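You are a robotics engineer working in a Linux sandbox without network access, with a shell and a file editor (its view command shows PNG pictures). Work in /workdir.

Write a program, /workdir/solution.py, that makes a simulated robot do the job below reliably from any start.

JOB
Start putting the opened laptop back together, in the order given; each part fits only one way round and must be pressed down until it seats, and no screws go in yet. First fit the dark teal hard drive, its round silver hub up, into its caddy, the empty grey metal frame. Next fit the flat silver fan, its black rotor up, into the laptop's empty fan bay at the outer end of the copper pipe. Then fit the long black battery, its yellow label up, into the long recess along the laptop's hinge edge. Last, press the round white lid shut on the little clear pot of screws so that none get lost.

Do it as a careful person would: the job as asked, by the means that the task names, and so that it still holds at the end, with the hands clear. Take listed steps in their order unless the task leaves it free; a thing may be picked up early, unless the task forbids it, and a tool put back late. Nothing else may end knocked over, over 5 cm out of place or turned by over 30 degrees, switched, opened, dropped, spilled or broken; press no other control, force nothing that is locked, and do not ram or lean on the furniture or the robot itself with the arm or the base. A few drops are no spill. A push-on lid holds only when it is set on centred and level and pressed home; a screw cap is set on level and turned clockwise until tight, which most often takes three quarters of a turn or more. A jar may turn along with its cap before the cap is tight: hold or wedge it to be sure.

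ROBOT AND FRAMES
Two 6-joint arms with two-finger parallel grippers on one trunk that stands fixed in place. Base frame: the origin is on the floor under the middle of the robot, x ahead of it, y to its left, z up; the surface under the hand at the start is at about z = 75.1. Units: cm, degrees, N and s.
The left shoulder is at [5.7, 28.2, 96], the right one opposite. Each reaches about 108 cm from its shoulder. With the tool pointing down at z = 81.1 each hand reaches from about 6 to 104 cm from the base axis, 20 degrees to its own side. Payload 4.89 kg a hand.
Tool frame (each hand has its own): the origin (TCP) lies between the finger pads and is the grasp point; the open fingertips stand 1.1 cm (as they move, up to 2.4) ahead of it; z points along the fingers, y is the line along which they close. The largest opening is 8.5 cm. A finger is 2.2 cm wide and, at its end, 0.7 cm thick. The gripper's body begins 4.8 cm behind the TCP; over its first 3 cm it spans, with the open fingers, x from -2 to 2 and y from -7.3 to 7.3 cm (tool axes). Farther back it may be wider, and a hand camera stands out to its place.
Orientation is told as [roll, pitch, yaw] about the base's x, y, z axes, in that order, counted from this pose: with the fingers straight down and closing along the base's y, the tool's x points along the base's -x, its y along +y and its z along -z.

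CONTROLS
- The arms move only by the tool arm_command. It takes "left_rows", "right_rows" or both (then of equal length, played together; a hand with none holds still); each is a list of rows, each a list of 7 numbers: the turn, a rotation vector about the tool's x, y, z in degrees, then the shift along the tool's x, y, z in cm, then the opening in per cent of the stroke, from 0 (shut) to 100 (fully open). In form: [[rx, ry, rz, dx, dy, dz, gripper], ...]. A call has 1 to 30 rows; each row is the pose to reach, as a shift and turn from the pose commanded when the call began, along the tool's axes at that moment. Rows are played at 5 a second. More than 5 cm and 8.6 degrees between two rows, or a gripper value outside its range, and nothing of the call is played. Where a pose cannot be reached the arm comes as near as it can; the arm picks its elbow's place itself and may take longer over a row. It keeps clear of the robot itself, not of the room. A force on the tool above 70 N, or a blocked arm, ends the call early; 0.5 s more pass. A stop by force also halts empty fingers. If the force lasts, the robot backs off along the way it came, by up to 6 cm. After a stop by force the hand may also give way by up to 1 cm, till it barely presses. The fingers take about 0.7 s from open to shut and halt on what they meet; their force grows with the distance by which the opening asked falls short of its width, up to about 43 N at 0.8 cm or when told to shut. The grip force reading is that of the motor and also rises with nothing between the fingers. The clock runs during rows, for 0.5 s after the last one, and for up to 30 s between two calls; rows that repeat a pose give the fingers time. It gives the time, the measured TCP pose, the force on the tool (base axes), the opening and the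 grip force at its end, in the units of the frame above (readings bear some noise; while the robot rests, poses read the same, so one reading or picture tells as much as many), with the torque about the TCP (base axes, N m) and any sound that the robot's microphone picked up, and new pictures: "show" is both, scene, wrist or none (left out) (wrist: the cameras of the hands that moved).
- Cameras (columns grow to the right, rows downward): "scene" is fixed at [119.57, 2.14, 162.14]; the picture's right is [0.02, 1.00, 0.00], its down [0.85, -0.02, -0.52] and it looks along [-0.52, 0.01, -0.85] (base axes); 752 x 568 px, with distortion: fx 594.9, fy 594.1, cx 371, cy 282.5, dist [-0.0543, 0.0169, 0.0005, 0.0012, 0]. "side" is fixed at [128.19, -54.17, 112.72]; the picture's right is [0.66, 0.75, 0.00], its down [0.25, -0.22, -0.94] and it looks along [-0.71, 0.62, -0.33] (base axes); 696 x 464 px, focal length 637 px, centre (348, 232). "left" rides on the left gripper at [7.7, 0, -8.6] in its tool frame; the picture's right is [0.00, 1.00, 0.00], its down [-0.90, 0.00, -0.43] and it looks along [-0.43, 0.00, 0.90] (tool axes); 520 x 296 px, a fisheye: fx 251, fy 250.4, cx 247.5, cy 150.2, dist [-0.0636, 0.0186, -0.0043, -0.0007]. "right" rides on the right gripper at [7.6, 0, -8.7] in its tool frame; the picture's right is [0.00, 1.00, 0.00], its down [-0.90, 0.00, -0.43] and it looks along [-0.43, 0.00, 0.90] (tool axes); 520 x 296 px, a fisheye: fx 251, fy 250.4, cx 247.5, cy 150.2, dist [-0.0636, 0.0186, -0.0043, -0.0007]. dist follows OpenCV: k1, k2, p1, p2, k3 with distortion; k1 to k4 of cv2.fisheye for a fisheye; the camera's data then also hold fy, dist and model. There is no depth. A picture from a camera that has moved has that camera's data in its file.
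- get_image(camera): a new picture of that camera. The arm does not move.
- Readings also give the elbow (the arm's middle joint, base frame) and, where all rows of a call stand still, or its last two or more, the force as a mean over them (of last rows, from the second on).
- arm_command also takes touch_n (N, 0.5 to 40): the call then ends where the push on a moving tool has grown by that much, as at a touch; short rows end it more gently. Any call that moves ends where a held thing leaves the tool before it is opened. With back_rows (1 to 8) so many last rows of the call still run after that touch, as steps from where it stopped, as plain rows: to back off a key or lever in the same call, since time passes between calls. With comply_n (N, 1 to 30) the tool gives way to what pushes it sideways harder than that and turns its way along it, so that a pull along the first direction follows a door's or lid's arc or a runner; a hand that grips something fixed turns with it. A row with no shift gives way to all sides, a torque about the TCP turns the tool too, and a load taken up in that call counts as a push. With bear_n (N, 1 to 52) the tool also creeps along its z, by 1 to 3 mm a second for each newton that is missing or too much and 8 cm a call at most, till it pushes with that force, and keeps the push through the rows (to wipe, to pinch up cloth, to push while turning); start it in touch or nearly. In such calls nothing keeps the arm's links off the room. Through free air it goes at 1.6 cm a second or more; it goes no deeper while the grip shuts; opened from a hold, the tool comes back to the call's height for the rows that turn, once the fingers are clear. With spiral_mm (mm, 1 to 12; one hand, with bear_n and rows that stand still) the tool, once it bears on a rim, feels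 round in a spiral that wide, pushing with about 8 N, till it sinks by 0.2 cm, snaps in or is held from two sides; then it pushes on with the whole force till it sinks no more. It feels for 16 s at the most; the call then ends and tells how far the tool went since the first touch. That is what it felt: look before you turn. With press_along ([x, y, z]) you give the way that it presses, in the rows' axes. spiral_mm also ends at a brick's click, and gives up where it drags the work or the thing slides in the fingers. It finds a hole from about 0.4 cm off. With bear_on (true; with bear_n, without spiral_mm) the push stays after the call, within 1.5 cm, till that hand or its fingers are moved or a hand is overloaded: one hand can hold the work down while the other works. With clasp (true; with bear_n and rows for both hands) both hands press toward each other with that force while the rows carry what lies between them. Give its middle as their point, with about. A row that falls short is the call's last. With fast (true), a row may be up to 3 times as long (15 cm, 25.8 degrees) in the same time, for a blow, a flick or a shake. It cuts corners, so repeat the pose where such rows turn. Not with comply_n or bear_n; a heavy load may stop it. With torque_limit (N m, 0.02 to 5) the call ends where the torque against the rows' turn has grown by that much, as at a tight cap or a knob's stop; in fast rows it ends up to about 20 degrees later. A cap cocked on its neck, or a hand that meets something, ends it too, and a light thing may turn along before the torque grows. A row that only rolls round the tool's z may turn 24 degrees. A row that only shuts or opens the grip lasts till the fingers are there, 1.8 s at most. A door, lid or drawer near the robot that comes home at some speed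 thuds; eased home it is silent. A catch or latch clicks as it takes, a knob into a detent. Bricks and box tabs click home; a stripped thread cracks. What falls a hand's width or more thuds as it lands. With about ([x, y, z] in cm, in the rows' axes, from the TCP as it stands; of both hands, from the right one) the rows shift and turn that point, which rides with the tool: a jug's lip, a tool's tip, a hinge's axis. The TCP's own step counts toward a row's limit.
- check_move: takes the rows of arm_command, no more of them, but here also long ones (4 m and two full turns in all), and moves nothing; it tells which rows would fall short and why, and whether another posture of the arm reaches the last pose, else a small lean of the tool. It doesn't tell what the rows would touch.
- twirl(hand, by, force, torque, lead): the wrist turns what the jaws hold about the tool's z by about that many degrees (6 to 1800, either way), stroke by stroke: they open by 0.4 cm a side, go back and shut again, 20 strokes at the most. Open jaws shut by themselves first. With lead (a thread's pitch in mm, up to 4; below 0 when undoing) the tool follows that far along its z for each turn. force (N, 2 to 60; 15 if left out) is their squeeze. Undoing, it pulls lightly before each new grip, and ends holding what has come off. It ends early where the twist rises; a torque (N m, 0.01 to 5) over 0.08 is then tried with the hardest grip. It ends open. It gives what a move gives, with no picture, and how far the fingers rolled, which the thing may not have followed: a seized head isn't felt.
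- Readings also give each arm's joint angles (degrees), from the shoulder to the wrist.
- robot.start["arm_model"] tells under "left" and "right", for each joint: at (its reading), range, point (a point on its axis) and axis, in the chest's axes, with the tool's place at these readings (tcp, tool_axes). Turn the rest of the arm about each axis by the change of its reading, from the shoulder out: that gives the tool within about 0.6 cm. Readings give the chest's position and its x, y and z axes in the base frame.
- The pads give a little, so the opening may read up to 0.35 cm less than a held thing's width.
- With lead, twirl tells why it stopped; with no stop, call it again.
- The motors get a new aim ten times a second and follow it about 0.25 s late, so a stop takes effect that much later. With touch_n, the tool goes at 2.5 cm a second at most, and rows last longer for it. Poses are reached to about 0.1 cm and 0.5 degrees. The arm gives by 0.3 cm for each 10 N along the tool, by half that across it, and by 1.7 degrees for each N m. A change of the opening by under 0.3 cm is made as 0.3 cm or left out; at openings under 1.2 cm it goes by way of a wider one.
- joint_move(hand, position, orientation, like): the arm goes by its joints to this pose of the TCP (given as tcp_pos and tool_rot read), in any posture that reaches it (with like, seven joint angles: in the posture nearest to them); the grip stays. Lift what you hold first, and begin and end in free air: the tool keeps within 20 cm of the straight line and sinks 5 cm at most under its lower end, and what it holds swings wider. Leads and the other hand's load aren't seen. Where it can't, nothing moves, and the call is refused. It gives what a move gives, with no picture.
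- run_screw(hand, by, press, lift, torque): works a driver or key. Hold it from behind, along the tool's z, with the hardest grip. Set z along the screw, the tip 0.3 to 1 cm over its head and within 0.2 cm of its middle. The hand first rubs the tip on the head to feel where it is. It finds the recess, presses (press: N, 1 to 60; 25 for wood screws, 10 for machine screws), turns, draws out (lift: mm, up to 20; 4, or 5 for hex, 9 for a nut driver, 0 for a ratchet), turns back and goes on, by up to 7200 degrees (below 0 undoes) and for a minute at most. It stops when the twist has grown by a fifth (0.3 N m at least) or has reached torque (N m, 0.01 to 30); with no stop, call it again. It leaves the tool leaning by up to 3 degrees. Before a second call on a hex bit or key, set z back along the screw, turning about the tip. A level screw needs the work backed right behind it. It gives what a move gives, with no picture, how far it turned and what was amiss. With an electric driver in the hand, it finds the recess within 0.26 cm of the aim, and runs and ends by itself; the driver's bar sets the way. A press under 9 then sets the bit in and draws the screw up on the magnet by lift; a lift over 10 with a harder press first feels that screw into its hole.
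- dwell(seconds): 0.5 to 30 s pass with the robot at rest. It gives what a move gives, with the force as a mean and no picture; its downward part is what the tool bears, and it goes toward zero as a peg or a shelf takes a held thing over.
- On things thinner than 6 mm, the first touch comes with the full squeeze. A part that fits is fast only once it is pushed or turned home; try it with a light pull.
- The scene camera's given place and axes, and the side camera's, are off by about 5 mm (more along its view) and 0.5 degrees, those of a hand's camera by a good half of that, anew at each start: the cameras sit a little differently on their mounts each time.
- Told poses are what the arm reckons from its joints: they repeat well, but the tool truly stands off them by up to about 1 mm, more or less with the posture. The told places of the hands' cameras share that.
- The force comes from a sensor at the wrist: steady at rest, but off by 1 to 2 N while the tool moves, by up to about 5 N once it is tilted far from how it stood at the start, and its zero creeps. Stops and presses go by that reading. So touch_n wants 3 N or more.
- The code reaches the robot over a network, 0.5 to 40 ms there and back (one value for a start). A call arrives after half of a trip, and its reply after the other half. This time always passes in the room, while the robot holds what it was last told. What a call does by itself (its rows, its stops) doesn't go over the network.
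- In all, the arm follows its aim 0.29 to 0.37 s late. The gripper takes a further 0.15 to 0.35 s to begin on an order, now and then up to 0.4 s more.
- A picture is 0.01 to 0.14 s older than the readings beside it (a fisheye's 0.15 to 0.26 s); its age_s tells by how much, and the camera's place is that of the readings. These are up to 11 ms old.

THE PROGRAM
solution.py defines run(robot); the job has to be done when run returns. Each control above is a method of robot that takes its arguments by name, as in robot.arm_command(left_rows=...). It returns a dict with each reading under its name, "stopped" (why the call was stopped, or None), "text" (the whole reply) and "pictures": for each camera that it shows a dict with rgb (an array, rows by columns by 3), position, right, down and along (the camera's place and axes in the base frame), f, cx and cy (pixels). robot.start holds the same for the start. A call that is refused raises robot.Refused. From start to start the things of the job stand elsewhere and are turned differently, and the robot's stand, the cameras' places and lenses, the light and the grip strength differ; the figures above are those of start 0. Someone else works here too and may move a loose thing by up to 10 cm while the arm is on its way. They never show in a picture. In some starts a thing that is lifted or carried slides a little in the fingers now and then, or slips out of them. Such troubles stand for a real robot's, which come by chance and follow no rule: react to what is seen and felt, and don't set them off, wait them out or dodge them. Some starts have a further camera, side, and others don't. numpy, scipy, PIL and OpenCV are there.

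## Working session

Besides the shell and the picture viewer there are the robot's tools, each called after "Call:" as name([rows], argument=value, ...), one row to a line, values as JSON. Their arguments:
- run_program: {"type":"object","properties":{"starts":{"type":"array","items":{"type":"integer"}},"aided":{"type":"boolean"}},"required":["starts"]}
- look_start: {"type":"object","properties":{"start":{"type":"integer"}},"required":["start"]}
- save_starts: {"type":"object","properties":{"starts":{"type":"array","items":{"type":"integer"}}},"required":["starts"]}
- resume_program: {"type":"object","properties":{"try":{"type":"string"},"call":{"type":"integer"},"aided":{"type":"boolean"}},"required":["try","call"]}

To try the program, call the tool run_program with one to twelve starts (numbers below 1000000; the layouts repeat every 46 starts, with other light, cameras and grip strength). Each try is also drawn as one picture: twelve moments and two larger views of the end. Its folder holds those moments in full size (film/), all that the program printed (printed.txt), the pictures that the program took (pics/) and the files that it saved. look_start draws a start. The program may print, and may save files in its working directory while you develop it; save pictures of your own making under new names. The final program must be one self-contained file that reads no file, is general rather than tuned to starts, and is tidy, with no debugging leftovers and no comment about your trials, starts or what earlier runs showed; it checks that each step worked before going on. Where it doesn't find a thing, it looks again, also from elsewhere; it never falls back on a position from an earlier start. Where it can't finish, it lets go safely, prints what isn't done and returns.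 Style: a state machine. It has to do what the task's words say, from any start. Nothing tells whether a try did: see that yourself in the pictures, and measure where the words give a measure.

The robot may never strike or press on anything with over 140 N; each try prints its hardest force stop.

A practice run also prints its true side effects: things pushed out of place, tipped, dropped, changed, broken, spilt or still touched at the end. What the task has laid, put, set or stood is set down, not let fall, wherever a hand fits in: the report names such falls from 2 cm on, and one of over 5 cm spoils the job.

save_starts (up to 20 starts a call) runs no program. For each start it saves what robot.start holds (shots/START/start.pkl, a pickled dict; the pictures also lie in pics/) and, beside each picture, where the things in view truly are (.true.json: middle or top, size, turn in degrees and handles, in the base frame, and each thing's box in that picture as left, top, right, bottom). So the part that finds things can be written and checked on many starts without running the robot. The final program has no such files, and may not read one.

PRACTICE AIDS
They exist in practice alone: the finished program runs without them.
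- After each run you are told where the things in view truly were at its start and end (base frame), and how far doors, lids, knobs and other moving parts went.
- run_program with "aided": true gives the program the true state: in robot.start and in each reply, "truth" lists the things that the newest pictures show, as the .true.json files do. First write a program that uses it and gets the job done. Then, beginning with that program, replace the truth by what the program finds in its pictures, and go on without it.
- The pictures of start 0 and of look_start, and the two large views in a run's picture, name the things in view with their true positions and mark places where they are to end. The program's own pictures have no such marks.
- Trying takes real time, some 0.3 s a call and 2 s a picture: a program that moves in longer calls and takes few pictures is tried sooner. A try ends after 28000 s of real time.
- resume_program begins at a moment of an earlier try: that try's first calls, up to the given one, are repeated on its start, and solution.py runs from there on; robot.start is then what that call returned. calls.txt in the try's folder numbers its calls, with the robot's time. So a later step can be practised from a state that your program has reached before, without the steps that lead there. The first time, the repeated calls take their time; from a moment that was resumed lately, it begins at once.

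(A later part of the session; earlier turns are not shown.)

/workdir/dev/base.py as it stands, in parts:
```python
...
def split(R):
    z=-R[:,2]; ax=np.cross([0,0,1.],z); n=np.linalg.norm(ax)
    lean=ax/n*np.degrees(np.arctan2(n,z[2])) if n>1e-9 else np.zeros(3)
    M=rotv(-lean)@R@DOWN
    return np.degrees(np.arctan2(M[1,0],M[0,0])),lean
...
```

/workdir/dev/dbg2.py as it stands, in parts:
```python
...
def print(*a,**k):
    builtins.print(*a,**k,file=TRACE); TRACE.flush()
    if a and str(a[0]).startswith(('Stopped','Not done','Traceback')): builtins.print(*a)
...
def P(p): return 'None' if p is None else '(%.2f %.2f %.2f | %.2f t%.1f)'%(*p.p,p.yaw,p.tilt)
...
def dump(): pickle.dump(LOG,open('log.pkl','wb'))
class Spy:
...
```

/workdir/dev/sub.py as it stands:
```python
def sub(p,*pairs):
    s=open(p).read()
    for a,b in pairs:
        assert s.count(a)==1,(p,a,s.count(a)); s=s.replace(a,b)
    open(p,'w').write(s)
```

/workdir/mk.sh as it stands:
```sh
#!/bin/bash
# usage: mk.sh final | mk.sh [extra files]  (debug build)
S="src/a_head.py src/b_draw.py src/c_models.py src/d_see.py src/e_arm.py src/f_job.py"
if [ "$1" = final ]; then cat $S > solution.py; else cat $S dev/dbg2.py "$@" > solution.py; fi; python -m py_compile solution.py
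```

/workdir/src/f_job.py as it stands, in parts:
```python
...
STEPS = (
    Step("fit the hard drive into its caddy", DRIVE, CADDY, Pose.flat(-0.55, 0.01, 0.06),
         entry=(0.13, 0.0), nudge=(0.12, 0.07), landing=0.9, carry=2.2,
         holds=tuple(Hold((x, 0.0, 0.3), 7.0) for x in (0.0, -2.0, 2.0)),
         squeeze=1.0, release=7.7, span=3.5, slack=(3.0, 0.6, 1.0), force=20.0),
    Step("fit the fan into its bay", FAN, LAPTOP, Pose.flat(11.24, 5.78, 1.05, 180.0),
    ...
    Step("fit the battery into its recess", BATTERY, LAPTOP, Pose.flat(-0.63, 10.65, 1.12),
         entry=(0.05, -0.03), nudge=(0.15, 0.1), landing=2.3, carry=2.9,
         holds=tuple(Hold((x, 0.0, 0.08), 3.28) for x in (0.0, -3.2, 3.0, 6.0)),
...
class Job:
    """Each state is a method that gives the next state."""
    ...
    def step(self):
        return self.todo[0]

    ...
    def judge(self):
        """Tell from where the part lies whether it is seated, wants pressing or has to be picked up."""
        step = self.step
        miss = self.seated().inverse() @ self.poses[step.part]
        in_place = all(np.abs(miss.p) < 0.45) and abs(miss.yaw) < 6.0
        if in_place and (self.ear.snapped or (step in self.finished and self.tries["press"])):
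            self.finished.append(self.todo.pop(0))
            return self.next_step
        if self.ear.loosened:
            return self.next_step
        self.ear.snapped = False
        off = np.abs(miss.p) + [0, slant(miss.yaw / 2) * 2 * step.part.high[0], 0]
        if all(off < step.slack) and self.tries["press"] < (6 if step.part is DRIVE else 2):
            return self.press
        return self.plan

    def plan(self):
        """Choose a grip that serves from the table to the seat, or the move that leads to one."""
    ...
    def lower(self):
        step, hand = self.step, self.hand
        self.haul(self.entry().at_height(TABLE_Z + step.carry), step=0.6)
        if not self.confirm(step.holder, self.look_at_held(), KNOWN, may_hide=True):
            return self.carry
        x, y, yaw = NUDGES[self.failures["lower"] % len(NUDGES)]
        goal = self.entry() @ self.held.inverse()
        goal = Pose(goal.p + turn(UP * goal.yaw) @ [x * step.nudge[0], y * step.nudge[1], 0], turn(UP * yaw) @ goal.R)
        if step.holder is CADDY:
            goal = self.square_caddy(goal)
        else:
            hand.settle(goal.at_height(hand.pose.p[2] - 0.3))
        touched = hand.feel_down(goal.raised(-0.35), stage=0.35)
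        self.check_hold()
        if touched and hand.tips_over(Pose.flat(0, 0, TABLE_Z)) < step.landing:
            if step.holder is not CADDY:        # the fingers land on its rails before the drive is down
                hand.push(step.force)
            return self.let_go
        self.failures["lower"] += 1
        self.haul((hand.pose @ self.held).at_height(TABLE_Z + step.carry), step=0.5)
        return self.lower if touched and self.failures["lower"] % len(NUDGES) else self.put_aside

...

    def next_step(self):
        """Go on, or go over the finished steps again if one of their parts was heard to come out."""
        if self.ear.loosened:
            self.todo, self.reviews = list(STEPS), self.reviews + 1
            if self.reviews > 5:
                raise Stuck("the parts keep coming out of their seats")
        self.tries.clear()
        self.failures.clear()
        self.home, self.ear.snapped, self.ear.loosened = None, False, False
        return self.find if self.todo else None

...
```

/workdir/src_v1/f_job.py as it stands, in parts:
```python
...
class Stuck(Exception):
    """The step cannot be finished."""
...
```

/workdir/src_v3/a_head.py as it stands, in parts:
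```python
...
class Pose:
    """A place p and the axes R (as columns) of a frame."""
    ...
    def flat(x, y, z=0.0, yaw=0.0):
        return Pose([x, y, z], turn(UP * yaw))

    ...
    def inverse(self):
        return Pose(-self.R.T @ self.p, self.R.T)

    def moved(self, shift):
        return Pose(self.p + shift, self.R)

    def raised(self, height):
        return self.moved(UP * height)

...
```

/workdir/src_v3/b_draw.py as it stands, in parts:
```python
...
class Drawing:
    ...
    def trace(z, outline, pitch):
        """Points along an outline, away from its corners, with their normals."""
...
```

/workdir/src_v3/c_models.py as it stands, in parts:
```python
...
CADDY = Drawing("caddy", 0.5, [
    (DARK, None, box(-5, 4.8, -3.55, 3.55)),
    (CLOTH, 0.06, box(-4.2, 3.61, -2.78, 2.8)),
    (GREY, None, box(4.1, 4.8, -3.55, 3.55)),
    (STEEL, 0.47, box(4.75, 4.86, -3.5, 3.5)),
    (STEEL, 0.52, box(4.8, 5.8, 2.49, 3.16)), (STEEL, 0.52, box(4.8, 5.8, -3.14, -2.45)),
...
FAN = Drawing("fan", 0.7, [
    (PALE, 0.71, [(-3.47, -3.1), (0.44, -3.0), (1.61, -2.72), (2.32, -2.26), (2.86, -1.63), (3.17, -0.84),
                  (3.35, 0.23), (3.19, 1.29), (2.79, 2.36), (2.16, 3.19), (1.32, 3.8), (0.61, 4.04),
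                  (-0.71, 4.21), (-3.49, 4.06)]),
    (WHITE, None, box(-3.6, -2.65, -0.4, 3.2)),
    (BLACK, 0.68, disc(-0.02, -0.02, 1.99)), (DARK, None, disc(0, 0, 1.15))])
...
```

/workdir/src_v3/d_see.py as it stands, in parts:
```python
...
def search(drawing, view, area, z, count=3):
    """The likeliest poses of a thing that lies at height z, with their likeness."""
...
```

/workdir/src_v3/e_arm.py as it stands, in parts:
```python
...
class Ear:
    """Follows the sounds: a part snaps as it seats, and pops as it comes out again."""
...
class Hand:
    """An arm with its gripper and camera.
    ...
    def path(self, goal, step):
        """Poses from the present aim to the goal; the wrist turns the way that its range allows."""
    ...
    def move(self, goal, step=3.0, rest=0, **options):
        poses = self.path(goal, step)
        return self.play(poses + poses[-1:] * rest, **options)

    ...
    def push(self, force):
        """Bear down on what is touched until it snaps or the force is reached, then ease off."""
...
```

```bash
cd /workdir && cat > dev/x9.py <<'E'

def run(robot):
    import builtins
    ear=Ear(); hand=Hand(robot,'left',ear); hand.order=3.28-0.55; L=Pose.flat(44.69,18.25,75.1,91.04)
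    held=Pose.flat(-0.04,0.01,-2.46,-179.98); seat=L@STEPS[2].seat
    def show(tag): builtins.print(tag,P(seat.inverse()@hand.pose@held),np.round(L.R.T@hand.force,1),ear.loosened,ear.snapped)
    show('start')
    if DY: hand.move(hand.aim.moved(L.R[:,1]*DY),rest=2); show('shifted')
    for k in range(12):
        hand.move(hand.aim.raised(-0.08),rest=2); show(k)
DY=0.0
E
./mk.sh dev/x9.py
```

```text
(no output)
```

Call:
resume_program(try="035_start132", call=159)

```text
start 132: the program ran to its end; ended at 272 s after 12 calls; force stops 0; side effects: battery is still touched; picture: runs/037_start132/film.png
truly, at the start (base frame, cm): drive caddy middle [68.8, -10.4, 75.4], turned -163.0 degrees; opened laptop middle [44.6, 18.3, 76.5], turned -89.0 degrees; screw pot middle [55.3, -4.0, 76.1], turned -90.0 degrees; screw pot lid middle [52.0, -13.0, 75.4], turned -90.0 degrees; toothbrush middle [49.9, -3.3, 75.8], turned 23.0 degrees; 4 GB memory module middle [50.9, 26.2, 76.6], turned -89.0 degrees; copper heat sink middle [42.3, 29.5, 76.6], turned -89.0 degrees; wireless card middle [41.8, 23.1, 76.7], turned -89.0 degrees; solid state drive middle [70.5, -28.0, 75.4], turned -98.0 degrees; laptop screen lid middle [44.7, 18.3, 75.3], turned to -0.0 degrees (shut 0.0, open 130.0); laptop battery middle [63.6, 16.4, 75.5], turned -90.0 degrees; hard drive middle [74.0, 23.0, 75.4], turned 0.0 degrees; 8 GB memory module middle [77.0, -35.0, 75.2], turned -78.0 degrees; caddy screw middle [83.0, 38.0, 76.3], turned -90.0 degrees; fan screw middle [83.5, 36.5, 76.3], turned -90.0 degrees; caddy screw middle [85.0, 36.0, 76.3], turned -90.0 degrees
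truly, at the end (base frame, cm): drive caddy middle [68.6, -10.0, 75.4], turned -163.0 degrees; opened laptop middle [44.6, 18.3, 76.5], turned -89.0 degrees; screw pot middle [55.3, -4.0, 76.1], turned -90.0 degrees; laptop battery middle [34.0, 17.4, 76.9], turned -89.0 degrees; wireless card middle [41.8, 23.0, 76.7], turned -89.0 degrees; laptop screen lid middle [44.7, 18.3, 75.3], turned to -0.0 degrees (shut 0.0, open 130.0); fan rotor middle [38.6, 29.5, 76.5], turned to 0.1 degrees (shut 0.0, open 360.0); laptop fan middle [39.2, 29.3, 76.5], turned -89.0 degrees; copper heat sink middle [42.3, 29.4, 76.6], turned -89.0 degrees; 4 GB memory module middle [50.9, 26.2, 76.6], turned -89.0 degrees; toothbrush middle [49.9, -3.3, 75.8], turned 23.0 degrees; screw pot lid middle [52.0, -13.0, 75.4], turned -90.0 degrees; laptop charger cord middle [69.3, -67.2, 77.6]; solid state drive middle [70.5, -28.0, 75.4], turned -98.0 degrees; hard drive middle [69.1, -9.8, 75.5], turned -163.0 degrees
truly, parts that move: laptop screen lid turns from 0 (shut) to 130 (open) degrees: -0 at the start, -0 to -0 on the way, -0 at the end; fan rotor turns from 0 (shut) to 360 (open) degrees: 0 at the start, 0 to 0.1 on the way, 0.1 at the end
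start (-0.02 -0.07 1.23 | -0.22 t0.3) [-0.7 -0.2 -1.5] False False
0 (-0.03 -0.08 1.16 | -0.22 t0.3) [-0.6 -0.2 -1.6] False False
1 (-0.03 -0.09 1.05 | -0.22 t0.3) [-0.6  0.2 -1.9] False False
2 (-0.02 -0.07 1.00 | -0.22 t0.3) [-0.6 -0.1 -1.8] False False
3 (-0.04 -0.08 0.94 | -0.22 t0.3) [-0.7  0.  -1.7] False False
4 (-0.02 -0.08 0.87 | -0.22 t0.3) [-0.6  0.1 -1.7] False False
5 (-0.04 -0.06 0.75 | -0.22 t0.3) [-0.5  0.1 -1.5] False False
6 (-0.05 -0.06 0.68 | -0.22 t0.3) [-0.6  0.  -1.7] False False
7 (-0.03 -0.04 0.61 | -0.22 t0.3) [-0.5  0.2 -1.7] False False
8 (-0.04 -0.06 0.49 | -0.22 t0.3) [-0.5  0.1 -1.6] True False
9 (-0.03 -0.06 0.46 | -0.22 t0.3) [-0.8  0.2 -1.5] True False
10 (0.01 -0.00 0.34 | -0.22 t0.3) [ 0.7  1.3 -1.6] True False
11 (0.01 0.01 0.31 | -0.22 t0.4) [ 0.   0.6 -0.7] True False
```

```bash
cd /workdir && cat > dev/x9.py <<'E'

def run(robot):
    import builtins
    ear=Ear(); hand=Hand(robot,'left',ear); hand.order=3.28-0.55; L=Pose.flat(44.69,18.25,75.1,91.04)
    held=Pose.flat(-0.04,0.01,-2.46,-179.98); seat=L@STEPS[2].seat
    def show(tag): builtins.print(tag,P(seat.inverse()@hand.pose@held),np.round(L.R.T@hand.force,1),ear.loosened,ear.snapped)
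    show('start'); a0=hand.aim
    for DY in (0.3,0.2,0.15,0.1,0.05,0.0):
        a=a0.moved(L.R[:,1]*DY); hand.move(a,step=.3,rest=2)
        hand.move(a.raised(-0.55),step=0.12,rest=1); show('dy %.2f'%DY)
        hand.move(a.raised(-0.85),step=0.12,rest=1); show('        ')
        if ear.loosened: break
        hand.move(a,step=.3)
E
./mk.sh dev/x9.py
```

```text
(no output)
```

Call:
resume_program(try="035_start132", call=159)

```text
start 132: the program ran to its end; ended at 261 s after 3 calls; force stops 0; side effects: battery is still touched; picture: runs/038_start132/film.png
truly, at the start (base frame, cm): drive caddy middle [68.8, -10.4, 75.4], turned -163.0 degrees; opened laptop middle [44.6, 18.3, 76.5], turned -89.0 degrees; screw pot middle [55.3, -4.0, 76.1], turned -90.0 degrees; screw pot lid middle [52.0, -13.0, 75.4], turned -90.0 degrees; toothbrush middle [49.9, -3.3, 75.8], turned 23.0 degrees; 4 GB memory module middle [50.9, 26.2, 76.6], turned -89.0 degrees; copper heat sink middle [42.3, 29.5, 76.6], turned -89.0 degrees; wireless card middle [41.8, 23.1, 76.7], turned -89.0 degrees; solid state drive middle [70.5, -28.0, 75.4], turned -98.0 degrees; laptop screen lid middle [44.7, 18.3, 75.3], turned to -0.0 degrees (shut 0.0, open 130.0); laptop battery middle [63.6, 16.4, 75.5], turned -90.0 degrees; hard drive middle [74.0, 23.0, 75.4], turned 0.0 degrees; 8 GB memory module middle [77.0, -35.0, 75.2], turned -78.0 degrees; caddy screw middle [83.0, 38.0, 76.3], turned -90.0 degrees; fan screw middle [83.5, 36.5, 76.3], turned -90.0 degrees; caddy screw middle [85.0, 36.0, 76.3], turned -90.0 degrees
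truly, at the end (base frame, cm): drive caddy middle [68.6, -10.0, 75.4], turned -163.0 degrees; opened laptop middle [44.6, 18.3, 76.5], turned -89.0 degrees; screw pot middle [55.3, -4.0, 76.1], turned -90.0 degrees; laptop battery middle [33.7, 17.4, 77.0], turned -89.0 degrees; wireless card screw middle [40.3, 23.0, 76.6], turned -89.0 degrees; wireless card middle [41.8, 23.0, 76.7], turned -89.0 degrees; laptop screen lid middle [44.7, 18.3, 75.3], turned to -0.0 degrees (shut 0.0, open 130.0); fan rotor middle [38.6, 29.5, 76.5], turned to 0.1 degrees (shut 0.0, open 360.0); heat sink screw middle [45.3, 24.2, 76.7], turned -89.0 degrees; laptop fan middle [39.2, 29.3, 76.5], turned -89.0 degrees; heat sink screw middle [48.2, 24.2, 76.7], turned -89.0 degrees; heat sink screw middle [45.4, 29.3, 76.7], turned -89.0 degrees; copper heat sink middle [42.3, 29.4, 76.6], turned -89.0 degrees; heat sink screw middle [48.2, 29.4, 76.7], turned -89.0 degrees; 4 GB memory module middle [50.9, 26.2, 76.6], turned -89.0 degrees; toothbrush middle [49.9, -3.3, 75.8], turned 23.0 degrees
truly, parts that move: laptop screen lid turns from 0 (shut) to 130 (open) degrees: -0 at the start, -0 to -0 on the way, -0 at the end; fan rotor turns from 0 (shut) to 360 (open) degrees: 0.1 at the start, 0.1 to 0.1 on the way, 0.1 at the end
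start (-0.02 -0.07 1.23 | -0.22 t0.3) [-0.7 -0.2 -1.5] False False
dy 0.30 (0.01 0.26 0.69 | -0.22 t0.3) [-0.4  0.  -1.6] False False
         (0.02 0.28 0.37 | -0.22 t0.3) [-0.1  0.1 -1.8] True False
```

```bash
cd /workdir && cat > dev/x9.py <<'E'

def run(robot):
    import builtins
    ear=Ear(); hand=Hand(robot,'left',ear); hand.order=3.28-0.55; L=Pose.flat(44.69,18.25,75.1,91.04)
    held=Pose.flat(-0.04,0.01,-2.46,-179.98); seat=L@STEPS[2].seat
    def show(tag): builtins.print(tag,P(seat.inverse()@hand.pose@held),np.round(L.R.T@hand.force,1),ear.loosened,ear.snapped)
    show('start'); a0=hand.aim
    for DX,DY in ((-8,0),(0,1.5),(0,0.7),(-0.3,0),(0.3,0),(0,0)):
        a=a0.moved(L.R@[DX,DY,0]); hand.move(a,step=.6,rest=2)
        t=hand.move(a.raised(-1.1),step=0.12,touch_n=3.5); show('dx %.2f dy %.2f %s'%(DX,DY,bool(t)))
        if ear.loosened: break
        hand.move(a,step=.3)
E
./mk.sh dev/x9.py
```

```text
(no output)
```

Call:
resume_program(try="035_start132", call=159)

```text
start 132: the program ran to its end; ended at 263 s after 2 calls; force stops 0; side effects: battery is still touched; picture: runs/039_start132/film.png
truly, at the start (base frame, cm): drive caddy middle [68.8, -10.4, 75.4], turned -163.0 degrees; opened laptop middle [44.6, 18.3, 76.5], turned -89.0 degrees; screw pot middle [55.3, -4.0, 76.1], turned -90.0 degrees; screw pot lid middle [52.0, -13.0, 75.4], turned -90.0 degrees; toothbrush middle [49.9, -3.3, 75.8], turned 23.0 degrees; 4 GB memory module middle [50.9, 26.2, 76.6], turned -89.0 degrees; copper heat sink middle [42.3, 29.5, 76.6], turned -89.0 degrees; wireless card middle [41.8, 23.1, 76.7], turned -89.0 degrees; solid state drive middle [70.5, -28.0, 75.4], turned -98.0 degrees; laptop screen lid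 middle [44.7, 18.3, 75.3], turned to -0.0 degrees (shut 0.0, open 130.0); laptop battery middle [63.6, 16.4, 75.5], turned -90.0 degrees; hard drive middle [74.0, 23.0, 75.4], turned 0.0 degrees; 8 GB memory module middle [77.0, -35.0, 75.2], turned -78.0 degrees; caddy screw middle [83.0, 38.0, 76.3], turned -90.0 degrees; fan screw middle [83.5, 36.5, 76.3], turned -90.0 degrees; caddy screw middle [85.0, 36.0, 76.3], turned -90.0 degrees
truly, at the end (base frame, cm): drive caddy middle [68.6, -10.0, 75.4], turned -163.0 degrees; opened laptop middle [44.6, 18.3, 76.5], turned -89.0 degrees; screw pot middle [55.3, -4.0, 76.1], turned -90.0 degrees; laptop battery middle [34.2, 9.4, 77.3], turned -89.0 degrees; laptop screen lid middle [44.7, 18.3, 75.3], turned to -0.0 degrees (shut 0.0, open 130.0); wireless card screw middle [40.3, 23.0, 76.6], turned -89.0 degrees; wireless card middle [41.8, 23.0, 76.7], turned -89.0 degrees; heat sink screw middle [45.3, 24.2, 76.7], turned -89.0 degrees; heat sink screw middle [48.2, 24.2, 76.7], turned -89.0 degrees; fan rotor middle [38.6, 29.5, 76.5], turned to 0.1 degrees (shut 0.0, open 360.0); laptop fan middle [39.2, 29.3, 76.5], turned -89.0 degrees; toothbrush middle [49.9, -3.3, 75.8], turned 23.0 degrees; heat sink screw middle [45.4, 29.3, 76.7], turned -89.0 degrees; 4 GB memory module middle [50.9, 26.2, 76.6], turned -89.0 degrees; copper heat sink middle [42.3, 29.4, 76.6], turned -89.0 degrees; heat sink screw middle [48.2, 29.4, 76.7], turned -89.0 degrees
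truly, parts that move: laptop screen lid turns from 0 (shut) to 130 (open) degrees: -0 at the start, -0 to -0 on the way, -0 at the end; fan rotor turns from 0 (shut) to 360 (open) degrees: 0.1 at the start, 0.1 to 0.1 on the way, 0.1 at the end
start (-0.02 -0.07 1.23 | -0.22 t0.3) [-0.7 -0.2 -1.5] False False
dx -8.00 dy 0.00 True (-7.99 -0.08 0.72 | -0.22 t0.4) [-0.3 -0.2 -1.7] True False
```

```bash
cd /workdir && cat > dev/fanstat.py <<'E'
import re,glob,sys
for f in sorted(sum((glob.glob(f'runs/{r}*/trace.txt') for r in sys.argv[1:]),[])):
    st=None;out=[]
    for l in open(f):
        m=re.match(r't\d+ c\d+ (\w+) (.*?) \[',l)
        if m: st=m.groups()
        if not st: continue
        if st[1]=='fan' and st[0] in('LOWER','PRESS','LET_GO'):
            if m and st[0]!='LET_GO': out.append(st[0][0])
            if m and st[0]=='LET_GO' and 'miss' in l: out.append('go'+l.split('miss')[1].strip())
            if 'heard' in l: out.append(l.split('heard:')[1].split('STOP')[0].strip().upper())
            if 'feel' in l: out.append('tip'+re.search(r'tip (\S+)',l).group(1))
            if 'push' in l: out.append(re.search(r'\[.*\]',l).group(0).replace(' ',''))
        elif 'heard' in l and 'pop' in l: out.append('**POP in '+st[1])
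    print(f.split('/')[1][:12],' '.join(out))
E
python dev/fanstat.py 021 022 029 035 036
```

```text
021_start100 L SNAP tip1.31 [5,6] go(-0.02 -0.01 -0.02 | 0.20 t0.1)
021_start101 
021_start63 go(5.86 14.24 1.77 | -0.48 t0.4) L tip1.44 SNAP [2,9,3] go(0.00 -0.01 0.05 | 0.02 t0.2)
021_start69 
021_start83 go(7.76 29.85 1.80 | 2.83 t0.2) L tip1.23 SNAP [3,9,14,3] go(0.02 -0.00 0.01 | 0.28 t0.1) POP SNAP **POP in battery
021_start89 L tip1.26 SNAP [4,9,3] go(-0.02 0.01 0.01 | -0.13 t0.0)
021_start93 L tip1.25 SNAP [3,8,3] go(0.01 0.02 0.02 | -0.17 t0.1)
021_start95 go(7.75 31.63 1.79 | -1.04 t0.2) L tip1.33 SNAP [4,10,7] go(0.01 -0.02 0.02 | 0.19 t0.3)
021_start98 go(8.24 35.87 1.73 | -0.90 t0.2) go(8.81 41.73 1.88 | -1.67 t0.1) L tip1.33 SNAP [0,8,6] go(0.02 0.04 0.02 | 0.22 t0.2) POP P SNAP tip1.80 [5,5]
021_start99 L tip1.28 SNAP [-1,9,4] go(-0.02 -0.00 0.01 | 0.30 t0.3)
022_start101 L tip1.32 SNAP [5,10,7] go(0.02 -0.02 0.04 | 0.02 t0.1)
022_start102 go(7.37 28.32 1.86 | -0.87 t0.1) go(5.48 12.04 1.86 | -1.07 t0.3) L tip1.26 SNAP [6,11,8] go(0.02 -0.01 -0.03 | 0.33 t0.1) POP SNAP **POP in battery P SNAP tip1.77 [5,4]
022_start105 go(9.10 44.92 1.83 | -1.29 t0.0) L tip1.34 SNAP [3,9,3] go(-0.02 -0.00 0.01 | 0.22 t0.1) POP P SNAP tip1.78 [5,6]
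022_start106 L tip1.31 SNAP [3,9,6] go(0.01 0.01 -0.02 | -0.15 t0.1) POP P SNAP tip1.79 [5,5]
022_start107 L tip1.35 SNAP [2,8,2] go(0.05 0.08 -0.00 | 0.13 t0.1)
022_start108 go(7.34 28.33 1.86 | -0.80 t0.2) L tip1.36 SNAP [3,8,3] go(0.06 0.04 -0.02 | -0.29 t0.0)
022_start110 L tip1.31 SNAP [8,10,16,4] go(0.02 0.02 -0.05 | 0.04 t0.3)
022_start111 L tip1.28 SNAP [4,9,8] go(0.01 -0.03 0.02 | -0.13 t0.4)
022_start69 L tip1.42 SNAP [0,10,7] go(-0.02 0.02 0.02 | 0.14 t0.1)
022_start83 L tip1.26 SNAP [4,9,4] go(0.03 0.04 -0.01 | -0.07 t0.2)
029_start112 L tip1.34 SNAP [3,11,8] go(0.06 0.02 -0.04 | 0.08 t0.0)
029_start113 L tip1.22 SNAP [4,10,4] go(0.09 0.09 0.00 | -0.08 t0.1)
029_start114 L tip1.28 SNAP [3,9,4] go(0.02 0.00 -0.01 | -0.02 t0.2) POP P SNAP tip1.81 [6,6]
029_start116 L tip1.37 SNAP [3,9,6] go(-0.01 0.02 -0.02 | -0.22 t0.1)
029_start118 L tip1.29 SNAP [4,10,6] go(0.04 0.07 -0.04 | -0.23 t0.1) POP P SNAP tip1.81 [6,6]
029_start120 L tip1.26 SNAP [6,10,6] go(0.03 0.04 0.01 | -0.02 t0.2) **POP in battery P SNAP tip1.79 [6,6]
029_start121 L tip1.19 SNAP [5,9,3] go(-0.02 0.03 0.02 | -0.11 t0.1)
029_start122 L tip1.40 SNAP [2,10,7] go(-0.00 -0.00 0.02 | -0.21 t0.0)
029_start123 go(8.57 42.35 1.78 | -1.52 t0.0) L tip1.32 SNAP [3,9,6] go(0.04 0.02 -0.00 | 0.01 t0.2) POP P SNAP tip1.80 [6,6]
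029_start125 L tip1.30 SNAP [2,8,3] go(-0.02 -0.04 0.07 | 0.22 t0.4)
035_start126 L tip1.30 SNAP [5,10,6] go(0.00 0.03 0.05 | 0.00 t0.1) POP P SNAP tip1.83 [6,5]
035_start127 L SNAP tip1.25 [6,6] go(0.02 0.06 0.02 | 0.05 t0.4)
035_start128 L tip1.31 SNAP [4,9,4] go(0.02 0.07 -0.02 | 0.21 t0.1)
035_start129 go(8.28 31.50 1.82 | 2.66 t0.5) L tip1.31 SNAP [4,10,7] go(0.02 0.03 0.02 | -0.13 t0.3) POP P SNAP tip1.79 [6,6]
035_start130 L tip1.34 SNAP [4,9,6] go(-0.00 0.02 0.01 | 0.09 t0.2)
035_start131 L SNAP tip1.28 [4,4] go(-0.02 -0.01 0.02 | -0.21 t0.3) POP P SNAP tip1.81 [6,6]
035_start132 L tip1.25 SNAP [0,11,16,4] go(0.03 0.06 -0.01 | 0.17 t0.2) **POP in battery P SNAP tip1.82 [7,7]
035_start133 L tip1.38 SNAP [3,10,6] go(-0.02 0.02 0.01 | 0.23 t0.2)
035_start134 L tip1.27 SNAP [4,9,4] go(0.02 -0.01 0.02 | -0.20 t0.1)
035_start135 L SNAP tip1.28 [6,3] go(0.00 0.00 0.03 | -0.23 t0.2)
035_start136 L tip1.32 SNAP [4,9,3] go(-0.02 0.00 0.04 | 0.13 t0.4)
035_start137 L tip1.39 SNAP [3,8,2] go(0.01 0.03 0.01 | 0.20 t0.3)
036_start132 L tip1.32 SNAP [2,10,17,5] go(0.04 -0.00 -0.04 | 0.16 t0.2)
036_start46 L tip1.93 L tip1.57 L tip1.19 SNAP [2,7,2] go(-0.06 0.05 0.02 | -0.01 t0.2)
036_start58 L tip1.34 SNAP [7,13,4] go(-0.02 0.00 0.07 | 0.01 t0.1)
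036_start71 L SNAP tip1.25 [7,7] go(-0.01 0.05 0.04 | 0.21 t0.1)
036_start73 L tip1.32 SNAP [3,9,3] go(-0.01 0.03 0.08 | 0.33 t0.1) POP P SNAP tip1.82 [6,6]
```

```bash
cd /workdir && python - <<'E'
import sys; sys.path.insert(0,'dev')
from sub import sub
sub('src/f_job.py',
("entry=(0.05, -0.03)","entry=(0.05, 0.03)"),
("""        if in_place and (self.ear.snapped or (step in self.finished and self.tries["press"])):
            self.finished.append(self.todo.pop(0))
            return self.next_step
        if self.ear.loosened:
            return self.next_step
        self.ear.snapped = False
""","""        if self.ear.loosened:
            return self.review
        if in_place and self.ear.snapped and step.part is FAN and not self.tries["press"]:
            return self.press       # its catch is weak, and the opening fingers may have left it half out
        if in_place and (self.ear.snapped or (step in self.finished and self.tries["press"])):
            self.finished.append(self.todo.pop(0))
            return self.next_step
        self.ear.snapped = False
"""),
("""            if step.holder is not CADDY:        # the fingers land on its rails before the drive is down
                hand.push(step.force)
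""","""            # The fingers land on the caddy's rails before the drive is down; a loosened part has its turn first.
            if step.holder is not CADDY and not self.ear.loosened:
                hand.push(step.force)
"""),
("""    def next_step(self):
        \"\"\"Go on, or go over the finished steps again if one of their parts was heard to come out.\"\"\"
        if self.ear.loosened:
            self.todo, self.reviews = list(STEPS), self.reviews + 1
            if self.reviews > 5:
                raise Stuck("the parts keep coming out of their seats")
        self.tries.clear()
""","""    def review(self):
        \"\"\"A part of a finished step was heard to come out: go over those steps again.\"\"\"
        if self.ear.snapped:
            self.finished.append(self.step)
        self.todo, self.reviews = list(STEPS), self.reviews + 1
        if self.reviews > 5:
            raise Stuck("the parts keep coming out of their seats")
        return self.next_step

    def next_step(self):
        self.tries.clear()
"""),
)
E
cat > dev/x10.py <<'E'

def run(robot):
    import builtins
    R=Spy(robot); J=Job(R)
    J.todo=list(STEPS[1:3]); J.finished=[STEPS[0]]; J.ear.snapped=True
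    try: J.run()
    except Exception: traceback.print_exc()
    builtins.print(' '.join(SUM)); dump()
E
./mk.sh dev/x10.py; grep -n "JUDGE fan" runs/035_start132/trace.txt runs/029_start120/trace.txt runs/022_start102/trace.txt | grep True
```

```text
runs/035_start132/trace.txt:61:t204 c124 JUDGE fan [left] miss (0.01 0.00 -0.03 | 0.00 t0.3) snapped True
runs/035_start132/trace.txt:112:t335 c212 JUDGE fan [left] miss (-0.00 0.01 -0.05 | 0.13 t0.2) snapped True
runs/029_start120/trace.txt:60:t199 c127 JUDGE fan [left] miss (0.03 0.03 -0.06 | -0.04 t0.1) snapped True
runs/029_start120/trace.txt:112:t343 c223 JUDGE fan [left] miss (0.01 0.00 -0.01 | 0.03 t0.4) snapped True
runs/022_start102/trace.txt:104:t340 c226 JUDGE fan [left] miss (0.00 0.00 -0.04 | 0.11 t0.4) snapped True
runs/022_start102/trace.txt:156:t490 c326 JUDGE fan [right] miss (-0.01 0.00 -0.01 | 0.62 t0.4) snapped True
```

Call:
resume_program(try="035_start132", call=124)

```text
start 132: the program ran to its end; ended at 326 s after 77 calls; force stops 0; side effects: none; picture: runs/040_start132/film.png
truly, at the start (base frame, cm): drive caddy middle [68.8, -10.4, 75.4], turned -163.0 degrees; opened laptop middle [44.6, 18.3, 76.5], turned -89.0 degrees; screw pot middle [55.3, -4.0, 76.1], turned -90.0 degrees; screw pot lid middle [52.0, -13.0, 75.4], turned -90.0 degrees; toothbrush middle [49.9, -3.3, 75.8], turned 23.0 degrees; 4 GB memory module middle [50.9, 26.2, 76.6], turned -89.0 degrees; copper heat sink middle [42.3, 29.5, 76.6], turned -89.0 degrees; wireless card middle [41.8, 23.1, 76.7], turned -89.0 degrees; solid state drive middle [70.5, -28.0, 75.4], turned -98.0 degrees; laptop screen lid middle [44.7, 18.3, 75.3], turned to -0.0 degrees (shut 0.0, open 130.0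); laptop battery middle [63.6, 16.4, 75.5], turned -90.0 degrees; hard drive middle [74.0, 23.0, 75.4], turned 0.0 degrees; 8 GB memory module middle [77.0, -35.0, 75.2], turned -78.0 degrees; caddy screw middle [83.0, 38.0, 76.3], turned -90.0 degrees; fan screw middle [83.5, 36.5, 76.3], turned -90.0 degrees; caddy screw middle [85.0, 36.0, 76.3], turned -90.0 degrees
truly, at the end (base frame, cm): drive caddy middle [68.6, -10.0, 75.4], turned -163.0 degrees; opened laptop middle [44.6, 18.3, 76.5], turned -89.0 degrees; screw pot middle [55.3, -4.0, 76.1], turned -90.0 degrees; copper heat sink middle [42.3, 29.5, 76.6], turned -89.0 degrees; laptop fan middle [39.1, 29.3, 76.5], turned -89.0 degrees; fan rotor middle [38.5, 29.5, 76.5], turned to 0.0 degrees (shut 0.0, open 360.0); 4 GB memory module middle [50.8, 26.2, 76.6], turned -89.0 degrees; wireless card middle [41.8, 23.1, 76.7], turned -89.0 degrees; laptop charger cord middle [69.3, -67.2, 77.6]; laptop screen lid middle [44.7, 18.3, 75.3], turned to -0.0 degrees (shut 0.0, open 130.0); laptop battery middle [33.9, 17.5, 76.6], turned -89.0 degrees; solid state drive middle [70.5, -28.0, 75.4], turned -98.0 degrees
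truly, parts that move: laptop screen lid turns from 0 (shut) to 130 (open) degrees: -0 at the start, -0 to -0 on the way, -0 at the end; fan rotor turns from 0 (shut) to 360 (open) degrees: 0 at the start, 0 to 0.1 on the way, 0 at the end
fan f P f battery f p c l g f
```

Call:
resume_program(try="029_start120", call=127)

```text
start 120: the program ran to its end; ended at 326 s after 80 calls; force stops 0; side effects: none; picture: runs/041_start120/film.png
truly, at the start (base frame, cm): drive caddy middle [79.9, 8.4, 75.4], turned -173.0 degrees; opened laptop middle [49.6, 13.3, 76.5], turned -89.0 degrees; screw pot middle [60.3, -9.0, 76.1], turned -90.0 degrees; screw pot lid middle [57.0, -18.0, 75.4], turned -90.0 degrees; solid state drive middle [75.5, -33.0, 75.4], turned -98.0 degrees; toothbrush middle [54.9, -8.3, 75.8], turned 23.0 degrees; 4 GB memory module middle [55.9, 21.2, 76.6], turned -89.0 degrees; steel parts dish middle [90.0, 33.0, 76.6], turned -90.0 degrees; copper heat sink middle [47.3, 24.5, 76.6], turned -89.0 degrees; hard drive middle [79.0, 18.0, 75.4], turned 0.0 degrees; 8 GB memory module middle [82.0, -40.0, 75.2], turned -78.0 degrees; laptop battery middle [68.6, 11.4, 75.5], turned -90.0 degrees; wireless card middle [46.8, 18.1, 76.7], turned -89.0 degrees; laptop screen lid middle [49.7, 13.3, 75.3], turned to -0.0 degrees (shut 0.0, open 130.0); fan rotor middle [91.0, 16.0, 75.4], turned to 0.0 degrees (shut 0.0, open 360.0); laptop fan middle [91.6, 15.8, 75.4], turned -90.0 degrees
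truly, at the end (base frame, cm): drive caddy middle [79.8, 8.0, 75.4], turned -174.0 degrees; opened laptop middle [49.6, 13.3, 76.5], turned -89.0 degrees; screw pot middle [60.3, -9.0, 76.1], turned -90.0 degrees; copper heat sink middle [47.3, 24.4, 76.6], turned -89.0 degrees; laptop fan middle [44.2, 24.3, 76.5], turned -89.0 degrees; fan rotor middle [43.6, 24.5, 76.5], turned to 0.1 degrees (shut 0.0, open 360.0); 4 GB memory module middle [55.9, 21.2, 76.6], turned -89.0 degrees; wireless card middle [46.8, 18.0, 76.7], turned -89.0 degrees; screw pot lid middle [57.0, -18.0, 75.4], turned -90.0 degrees; laptop battery middle [39.0, 12.5, 76.6], turned -89.0 degrees; solid state drive middle [75.5, -33.0, 75.4], turned -98.0 degrees; laptop screen lid middle [49.7, 13.3, 75.3], turned to -0.0 degrees (shut 0.0, open 130.0)
truly, parts that move: laptop screen lid turns from 0 (shut) to 130 (open) degrees: -0 at the start, -0 to -0 on the way, -0 at the end; fan rotor turns from 0 (shut) to 360 (open) degrees: 0 at the start, 0 to 0.1 on the way, 0.1 at the end
fan f P f battery f p c l g f
```

Call:
resume_program(try="022_start102", call=226)

```text
start 102: the program ran to its end; ended at 467 s after 79 calls; force stops 0; side effects: none; picture: runs/042_start102/film.png
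truly, at the start (base frame, cm): drive caddy middle [78.8, -19.5, 75.4], turned 22.0 degrees; opened laptop middle [49.6, 8.3, 76.5], turned -89.0 degrees; screw pot middle [60.3, -14.0, 76.1], turned -90.0 degrees; 4 GB memory module middle [55.9, 16.2, 76.6], turned -89.0 degrees; wireless card middle [46.8, 13.1, 76.7], turned -89.0 degrees; copper heat sink middle [47.3, 19.5, 76.6], turned -89.0 degrees; laptop screen lid middle [49.7, 8.3, 75.3], turned to -0.0 degrees (shut 0.0, open 130.0); laptop battery middle [68.6, 6.4, 75.5], turned -90.0 degrees; hard drive middle [79.0, 13.0, 75.4], turned 0.0 degrees; toothbrush middle [54.9, -13.3, 75.8], turned 23.0 degrees; laptop charger cord middle [74.3, -77.2, 77.6]
truly, at the end (base frame, cm): drive caddy middle [78.7, -19.2, 75.4], turned 23.0 degrees; opened laptop middle [49.6, 8.3, 76.5], turned -89.0 degrees; screw pot middle [60.3, -14.0, 76.1], turned -90.0 degrees; copper heat sink middle [47.3, 19.5, 76.6], turned -89.0 degrees; laptop fan middle [44.2, 19.3, 76.5], turned -88.0 degrees; fan rotor middle [43.6, 19.5, 76.5], turned to -0.2 degrees (shut 0.0, open 360.0); screw pot lid middle [57.0, -23.0, 75.4], turned -90.0 degrees; solid state drive middle [75.5, -38.0, 75.4], turned -98.0 degrees; 4 GB memory module middle [55.9, 16.2, 76.6], turned -89.0 degrees; wireless card middle [46.8, 13.1, 76.7], turned -89.0 degrees
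truly, parts that move: laptop screen lid turns from 0 (shut) to 130 (open) degrees: -0 at the start, -0 to -0 on the way, -0 at the end; fan rotor turns from 0 (shut) to 360 (open) degrees: 0 at the start, -0.3 to 0.1 on the way, -0.2 at the end
fan f P f battery f p c l g f
```

```bash
cd /workdir; for r in 040_start132 041_start120 042_start102; do echo == $r; grep -E "^t[0-9]+ c|heard|push|feel" runs/$r/trace.txt | cut -c1-170; done
```

```text
== 040_start132
t0 c0 SURVEY fan [left] 
t231 c14 FIND fan [left] 
t236 c17 JUDGE fan [left] miss (0.01 0.02 -0.07 | 0.22 t0.1) snapped True
t236 c17 PRESS fan [left] 
     feel True off goal (0.02 0.03 0.76 | 0.32 t0.0) tip 1.84 F [0.3 0.1 0.9] w 4.44
     push [6, 7] sank 0.00 True
t247 c24 FIND fan [left] 
t251 c28 JUDGE fan [left] miss (-0.01 0.02 -0.04 | 0.05 t0.3) snapped True
t251 c28 FIND battery [left] 
t270 c40 JUDGE battery [left] miss (-1.68 -29.69 -1.12 | -1.21 t0.0) snapped False
t270 c40 PLAN battery [left] 
t270 c40 PICK battery [left] left hold 0 180 0 spare 23.2 6.2 aside None
     feel True off goal (-0.02 0.03 0.45 | -0.05 t0.1) tip 0.03 F [ 0.  -0.1  0.6] w 4.37
t287 c50 CARRY battery [left] held (0.00 0.06 -2.40 | -179.91 t0.3) w 3.29
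t291 c54 LOWER battery [left] held (-0.02 0.00 -2.41 | -179.97 t0.3) w 3.29
     feel True off goal (0.00 -0.00 0.53 | 0.05 t0.2) tip 1.42 F [ 1.2 -0.7  0.8] w 3.29
      >> t308 heard: snap
     push [3, 7, 15, 7] sank 0.14 True
t311 c69 LET_GO battery [left] held (-0.01 0.05 -2.41 | -179.95 t0.3) w 3.29 miss (0.05 0.02 0.04 | 0.05 t0.6)
t315 c71 FIND battery [left] 
t320 c75 JUDGE battery [left] miss (0.01 0.00 0.00 | -0.19 t1.9) snapped True
== 041_start120
t0 c0 SURVEY fan [left] 
t227 c14 FIND fan [left] 
t232 c17 JUDGE fan [left] miss (0.03 0.04 -0.07 | -0.09 t0.2) snapped True
t232 c17 PRESS fan [left] 
     feel True off goal (0.06 0.02 0.71 | 0.16 t0.2) tip 1.78 F [ 0.2 -0.3  0.6] w 4.39
     push [6, 6] sank 0.01 True
t243 c24 FIND fan [left] 
t247 c28 JUDGE fan [left] miss (-0.01 -0.00 0.00 | -0.03 t0.3) snapped True
t247 c28 FIND battery [left] 
t266 c40 JUDGE battery [left] miss (-1.73 -29.67 -1.12 | -1.22 t0.0) snapped False
t266 c40 PLAN battery [left] 
t266 c40 PICK battery [left] left hold 0 180 0 spare 21.6 13.4 aside None
     feel True off goal (-0.01 0.06 0.43 | -0.31 t0.2) tip 0.01 F [ 0.  -0.4  1.4] w 4.43
t286 c52 CARRY battery [left] held (0.03 0.05 -2.41 | -179.91 t0.5) w 3.31
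t290 c56 LOWER battery [left] held (0.03 0.02 -2.42 | -179.86 t0.5) w 3.31
     feel True off goal (-0.02 -0.01 0.55 | 0.00 t0.3) tip 1.45 F [ 0.5 -0.2  1.4] w 3.31
      >> t308 heard: snap
     push [4, 8, 15, 20, 7] sank 0.17 True
t311 c72 LET_GO battery [left] held (-0.01 0.04 -2.42 | -179.85 t0.5) w 3.31 miss (0.05 0.05 0.03 | -0.10 t0.3)
t315 c74 FIND battery [left] 
t320 c78 JUDGE battery [left] miss (-0.02 0.02 0.00 | -0.17 t2.0) snapped True
== 042_start102
t0 c0 SURVEY fan [left] 
t371 c14 FIND fan [left] 
t376 c17 JUDGE fan [left] miss (0.00 0.02 -0.07 | -0.04 t0.3) snapped True
t376 c17 PRESS fan [left] 
     feel True off goal (0.01 -0.04 0.77 | 0.14 t0.2) tip 1.85 F [-0.6  0.3  1.9] w 4.41
     push [6, 6] sank 0.01 True
t387 c24 FIND fan [left] 
t391 c28 JUDGE fan [left] miss (0.00 0.00 -0.00 | 0.17 t0.3) snapped True
t391 c28 FIND battery [left] 
t410 c40 JUDGE battery [left] miss (-1.64 -29.72 -1.12 | -1.17 t0.0) snapped False
t410 c40 PLAN battery [left] 
t410 c40 PICK battery [left] left hold 0 180 0 spare 19.2 16.9 aside None
     feel True off goal (-0.03 0.04 0.44 | 0.26 t0.1) tip 0.02 F [0.4 0.  1.1] w 4.35
t429 c52 CARRY battery [left] held (-0.01 0.03 -2.38 | 179.77 t0.1) w 3.36
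t432 c56 LOWER battery [left] held (-0.07 -0.06 -2.38 | 179.80 t0.1) w 3.25
     feel True off goal (0.04 -0.05 0.94 | -0.08 t0.4) tip 1.80 F [-0.7  0.3 -1.8] w 3.25
      >> t449 heard: snap
     push [2, 2, 6, 9, 12, 18, 4] sank 0.47 True
t451 c71 LET_GO battery [left] held (-0.04 -0.04 -2.39 | 179.79 t0.1) w 3.28 miss (0.06 0.09 0.12 | -0.08 t0.9)
t455 c73 FIND battery [left] 
t460 c77 JUDGE battery [left] miss (-0.01 0.03 0.01 | -0.10 t2.4) snapped True
```

```bash
cd /workdir && sed -n 100,215p src/f_job.py; grep -n -A22 "def review" src/f_job.py
```

```text
        self.hands = [Hand(robot, side, self.ear) for side in ("left", "right")]
        self.hand = self.hands[0]
        self.todo, self.finished, self.reviews = list(STEPS), [], 0
        self.poses, self.views = {}, {}
        self.tries, self.failures = Counter(), Counter()
        self.grip = self.held = self.home = self.aside = self.sliding = None

    @property
    def step(self):
        return self.todo[0]

    def run(self):
        state = self.survey
        try:
            while state is not None:
                self.tries[state.__name__] += 1
                if self.tries[state.__name__] > self.LIMITS.get(state.__name__, np.inf):
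                    raise Stuck(f"too many tries to {state.__name__} the {self.step.part.name}")
                try:
                    state = state()
                except Slipped:
                    state = self.let_go
        except (Stuck, self.robot.Refused) as trouble:
            print("Stopped:", trouble)
            if self.held is not None:
                self.hand.feel_down(self.hand.pose.raised(TABLE_Z - 0.3 - self.poses[self.step.part].p[2]))
                self.let_go()
        with suppress(Stuck):
            self.hand.park()
        for step in self.todo:
            print("Not done:", step.words)

    # -------------------------------------------------------------- states

    def survey(self):
        view = next(self.overviews())
        for drawing in (LAPTOP, DRIVE, CADDY, FAN, BATTERY, LID, POT):
            for _, pose in search(drawing, view, TABLE_AREA, TABLE_Z, 1):
                self.poses[drawing] = pose
        self.locate(LAPTOP)
        return self.find

    def find(self):
        """Look closely at the part and at its holder."""
        step = self.step
        self.views = {}
        self.locate(step.part)
        part, view = self.poses[step.part], self.views[step.part]
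        view.screens = [(step.part, part)]
        if self.ear.snapped and abs(part.p[2] - TABLE_Z - step.seat.p[2]) < 0.5 and (
                step.holder is POT or apart(self.under(), self.poses[step.holder]) > 1.0):
            self.poses[step.holder] = self.under()
        covered = step.holder is not CADDY and step.holder in self.poses and apart(part, self.seated()) < 2.0
        if not (covered and (step.holder is POT or self.confirm(step.holder, view))):
            self.locate(step.holder)
        return self.judge

    def judge(self):
        """Tell from where the part lies whether it is seated, wants pressing or has to be picked up."""
        step = self.step
        miss = self.seated().inverse() @ self.poses[step.part]
        in_place = all(np.abs(miss.p) < 0.45) and abs(miss.yaw) < 6.0
        if self.ear.loosened:
            return self.review
        if in_place and self.ear.snapped and step.part is FAN and not self.tries["press"]:
            return self.press       # its catch is weak, and the opening fingers may have left it half out
        if in_place and (self.ear.snapped or (step in self.finished and self.tries["press"])):
            self.finished.append(self.todo.pop(0))
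            return self.next_step
        self.ear.snapped = False
        off = np.abs(miss.p) + [0, slant(miss.yaw / 2) * 2 * step.part.high[0], 0]
        if all(off < step.slack) and self.tries["press"] < (6 if step.part is DRIVE else 2):
            return self.press
        return self.plan

    def plan(self):
        """Choose a grip that serves from the table to the seat, or the move that leads to one."""
        step, part, seated = self.step, self.poses[self.step.part], self.seated()
        floorplan = Floorplan(self.views.values(), self.poses, step.part)
        fitting = [grip for grip in self.grips() if grip.spare(seated) > 0]
        taking = [grip for grip in self.grips(self.failures["pick"] > 0) if grip.spare(part) > 0]
        roomy = [grip for grip in taking if part.p[2] > TABLE_Z or grip.room(part, floorplan) > 0]
        if not fitting or not taking or (not roomy and self.tries["slide"] < 2):
            drawing = step.part if fitting else step.holder
            shift = self.shortest_slide(drawing)
            if shift is not None:
                self.sliding = drawing, shift
                return self.slide
            if not fitting or not taking:
                raise Stuck(f"the {drawing.name} cannot be brought into reach")
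        if self.failures["pick"] >= max(2, len(step.holds)):
            # It is hemmed in: on the holder it goes toward its seat, beside the holder away from it.
            way = np.degrees(np.arctan2(*(seated.p - part.p)[1::-1])) + 180 * (part.p[2] <= TABLE_Z)
            self.sliding = step.part, 1.5 * along(way + (0, 70, -70, 140, -140)[self.tries["slide"] % 5])
            return self.slide

        def cost(grip):
            grasp = part @ grip.grasp
            crowding = sum(max(0.0, 1.0 - grip.room(pose, floorplan)) for pose in (part, seated))
            strain = sum(max(0.0, 2.0 - grip.spare(pose)) for pose in (part, seated) if grip.spare(pose) > 0)
            return (abs(grip.lean) / 5 + strain + (grip.hand is not self.hand) + abs(grip.hand.posture(grasp)[2]) / 200
                    + (3 * crowding + 30 * grasp.R[2, 0]) * step.part.round     # the camera stays on the high side
                    + 5 * step.holds.index(grip.hold) + 30 * self.failures[grip.footing])

        taking = sorted(roomy or taking, key=cost)
        taking = [grip for grip in taking if grip.hold is taking[0].hold]
        direct = [grip for grip in taking if grip.spare(seated) > 0 and not grip.hold.yaw]
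        self.grip, self.aside = (direct[0], None) if direct else self.relay(taking, fitting)
        return self.pick

    def slide(self):
        """Draw a thing over the cloth with the fingertips, into reach or clear of its neighbours."""
        drawing, shift = self.sliding
        pose = self.poses[drawing]
        self.failures.clear()
        if drawing is CADDY:        # the fingers stand inside the frame and push on a rail
345:    def review(self):
346-        """A part of a finished step was heard to come out: go over those steps again."""
347-        if self.ear.snapped:
348-            self.finished.append(self.step)
349-        self.todo, self.reviews = list(STEPS), self.reviews + 1
350-        if self.reviews > 5:
351-            raise Stuck("the parts keep coming out of their seats")
352-        return self.next_step
353-
354-    def next_step(self):
355-        self.tries.clear()
356-        self.failures.clear()
357-        self.home, self.ear.snapped, self.ear.loosened = None, False, False
358-        return self.find if self.todo else None
359-
360-    # -------------------------------------------------------------- finding things
361-
362-    def overviews(self):
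363-        """Wide pictures of the table: from the scene camera with the arms out of its way, then from a hand."""
364-        for hand in self.hands:
365-            if hand is self.hand or hand.mount is None:
366-                hand.park()
367-        reply = self.robot.get_image(camera="scene")
```

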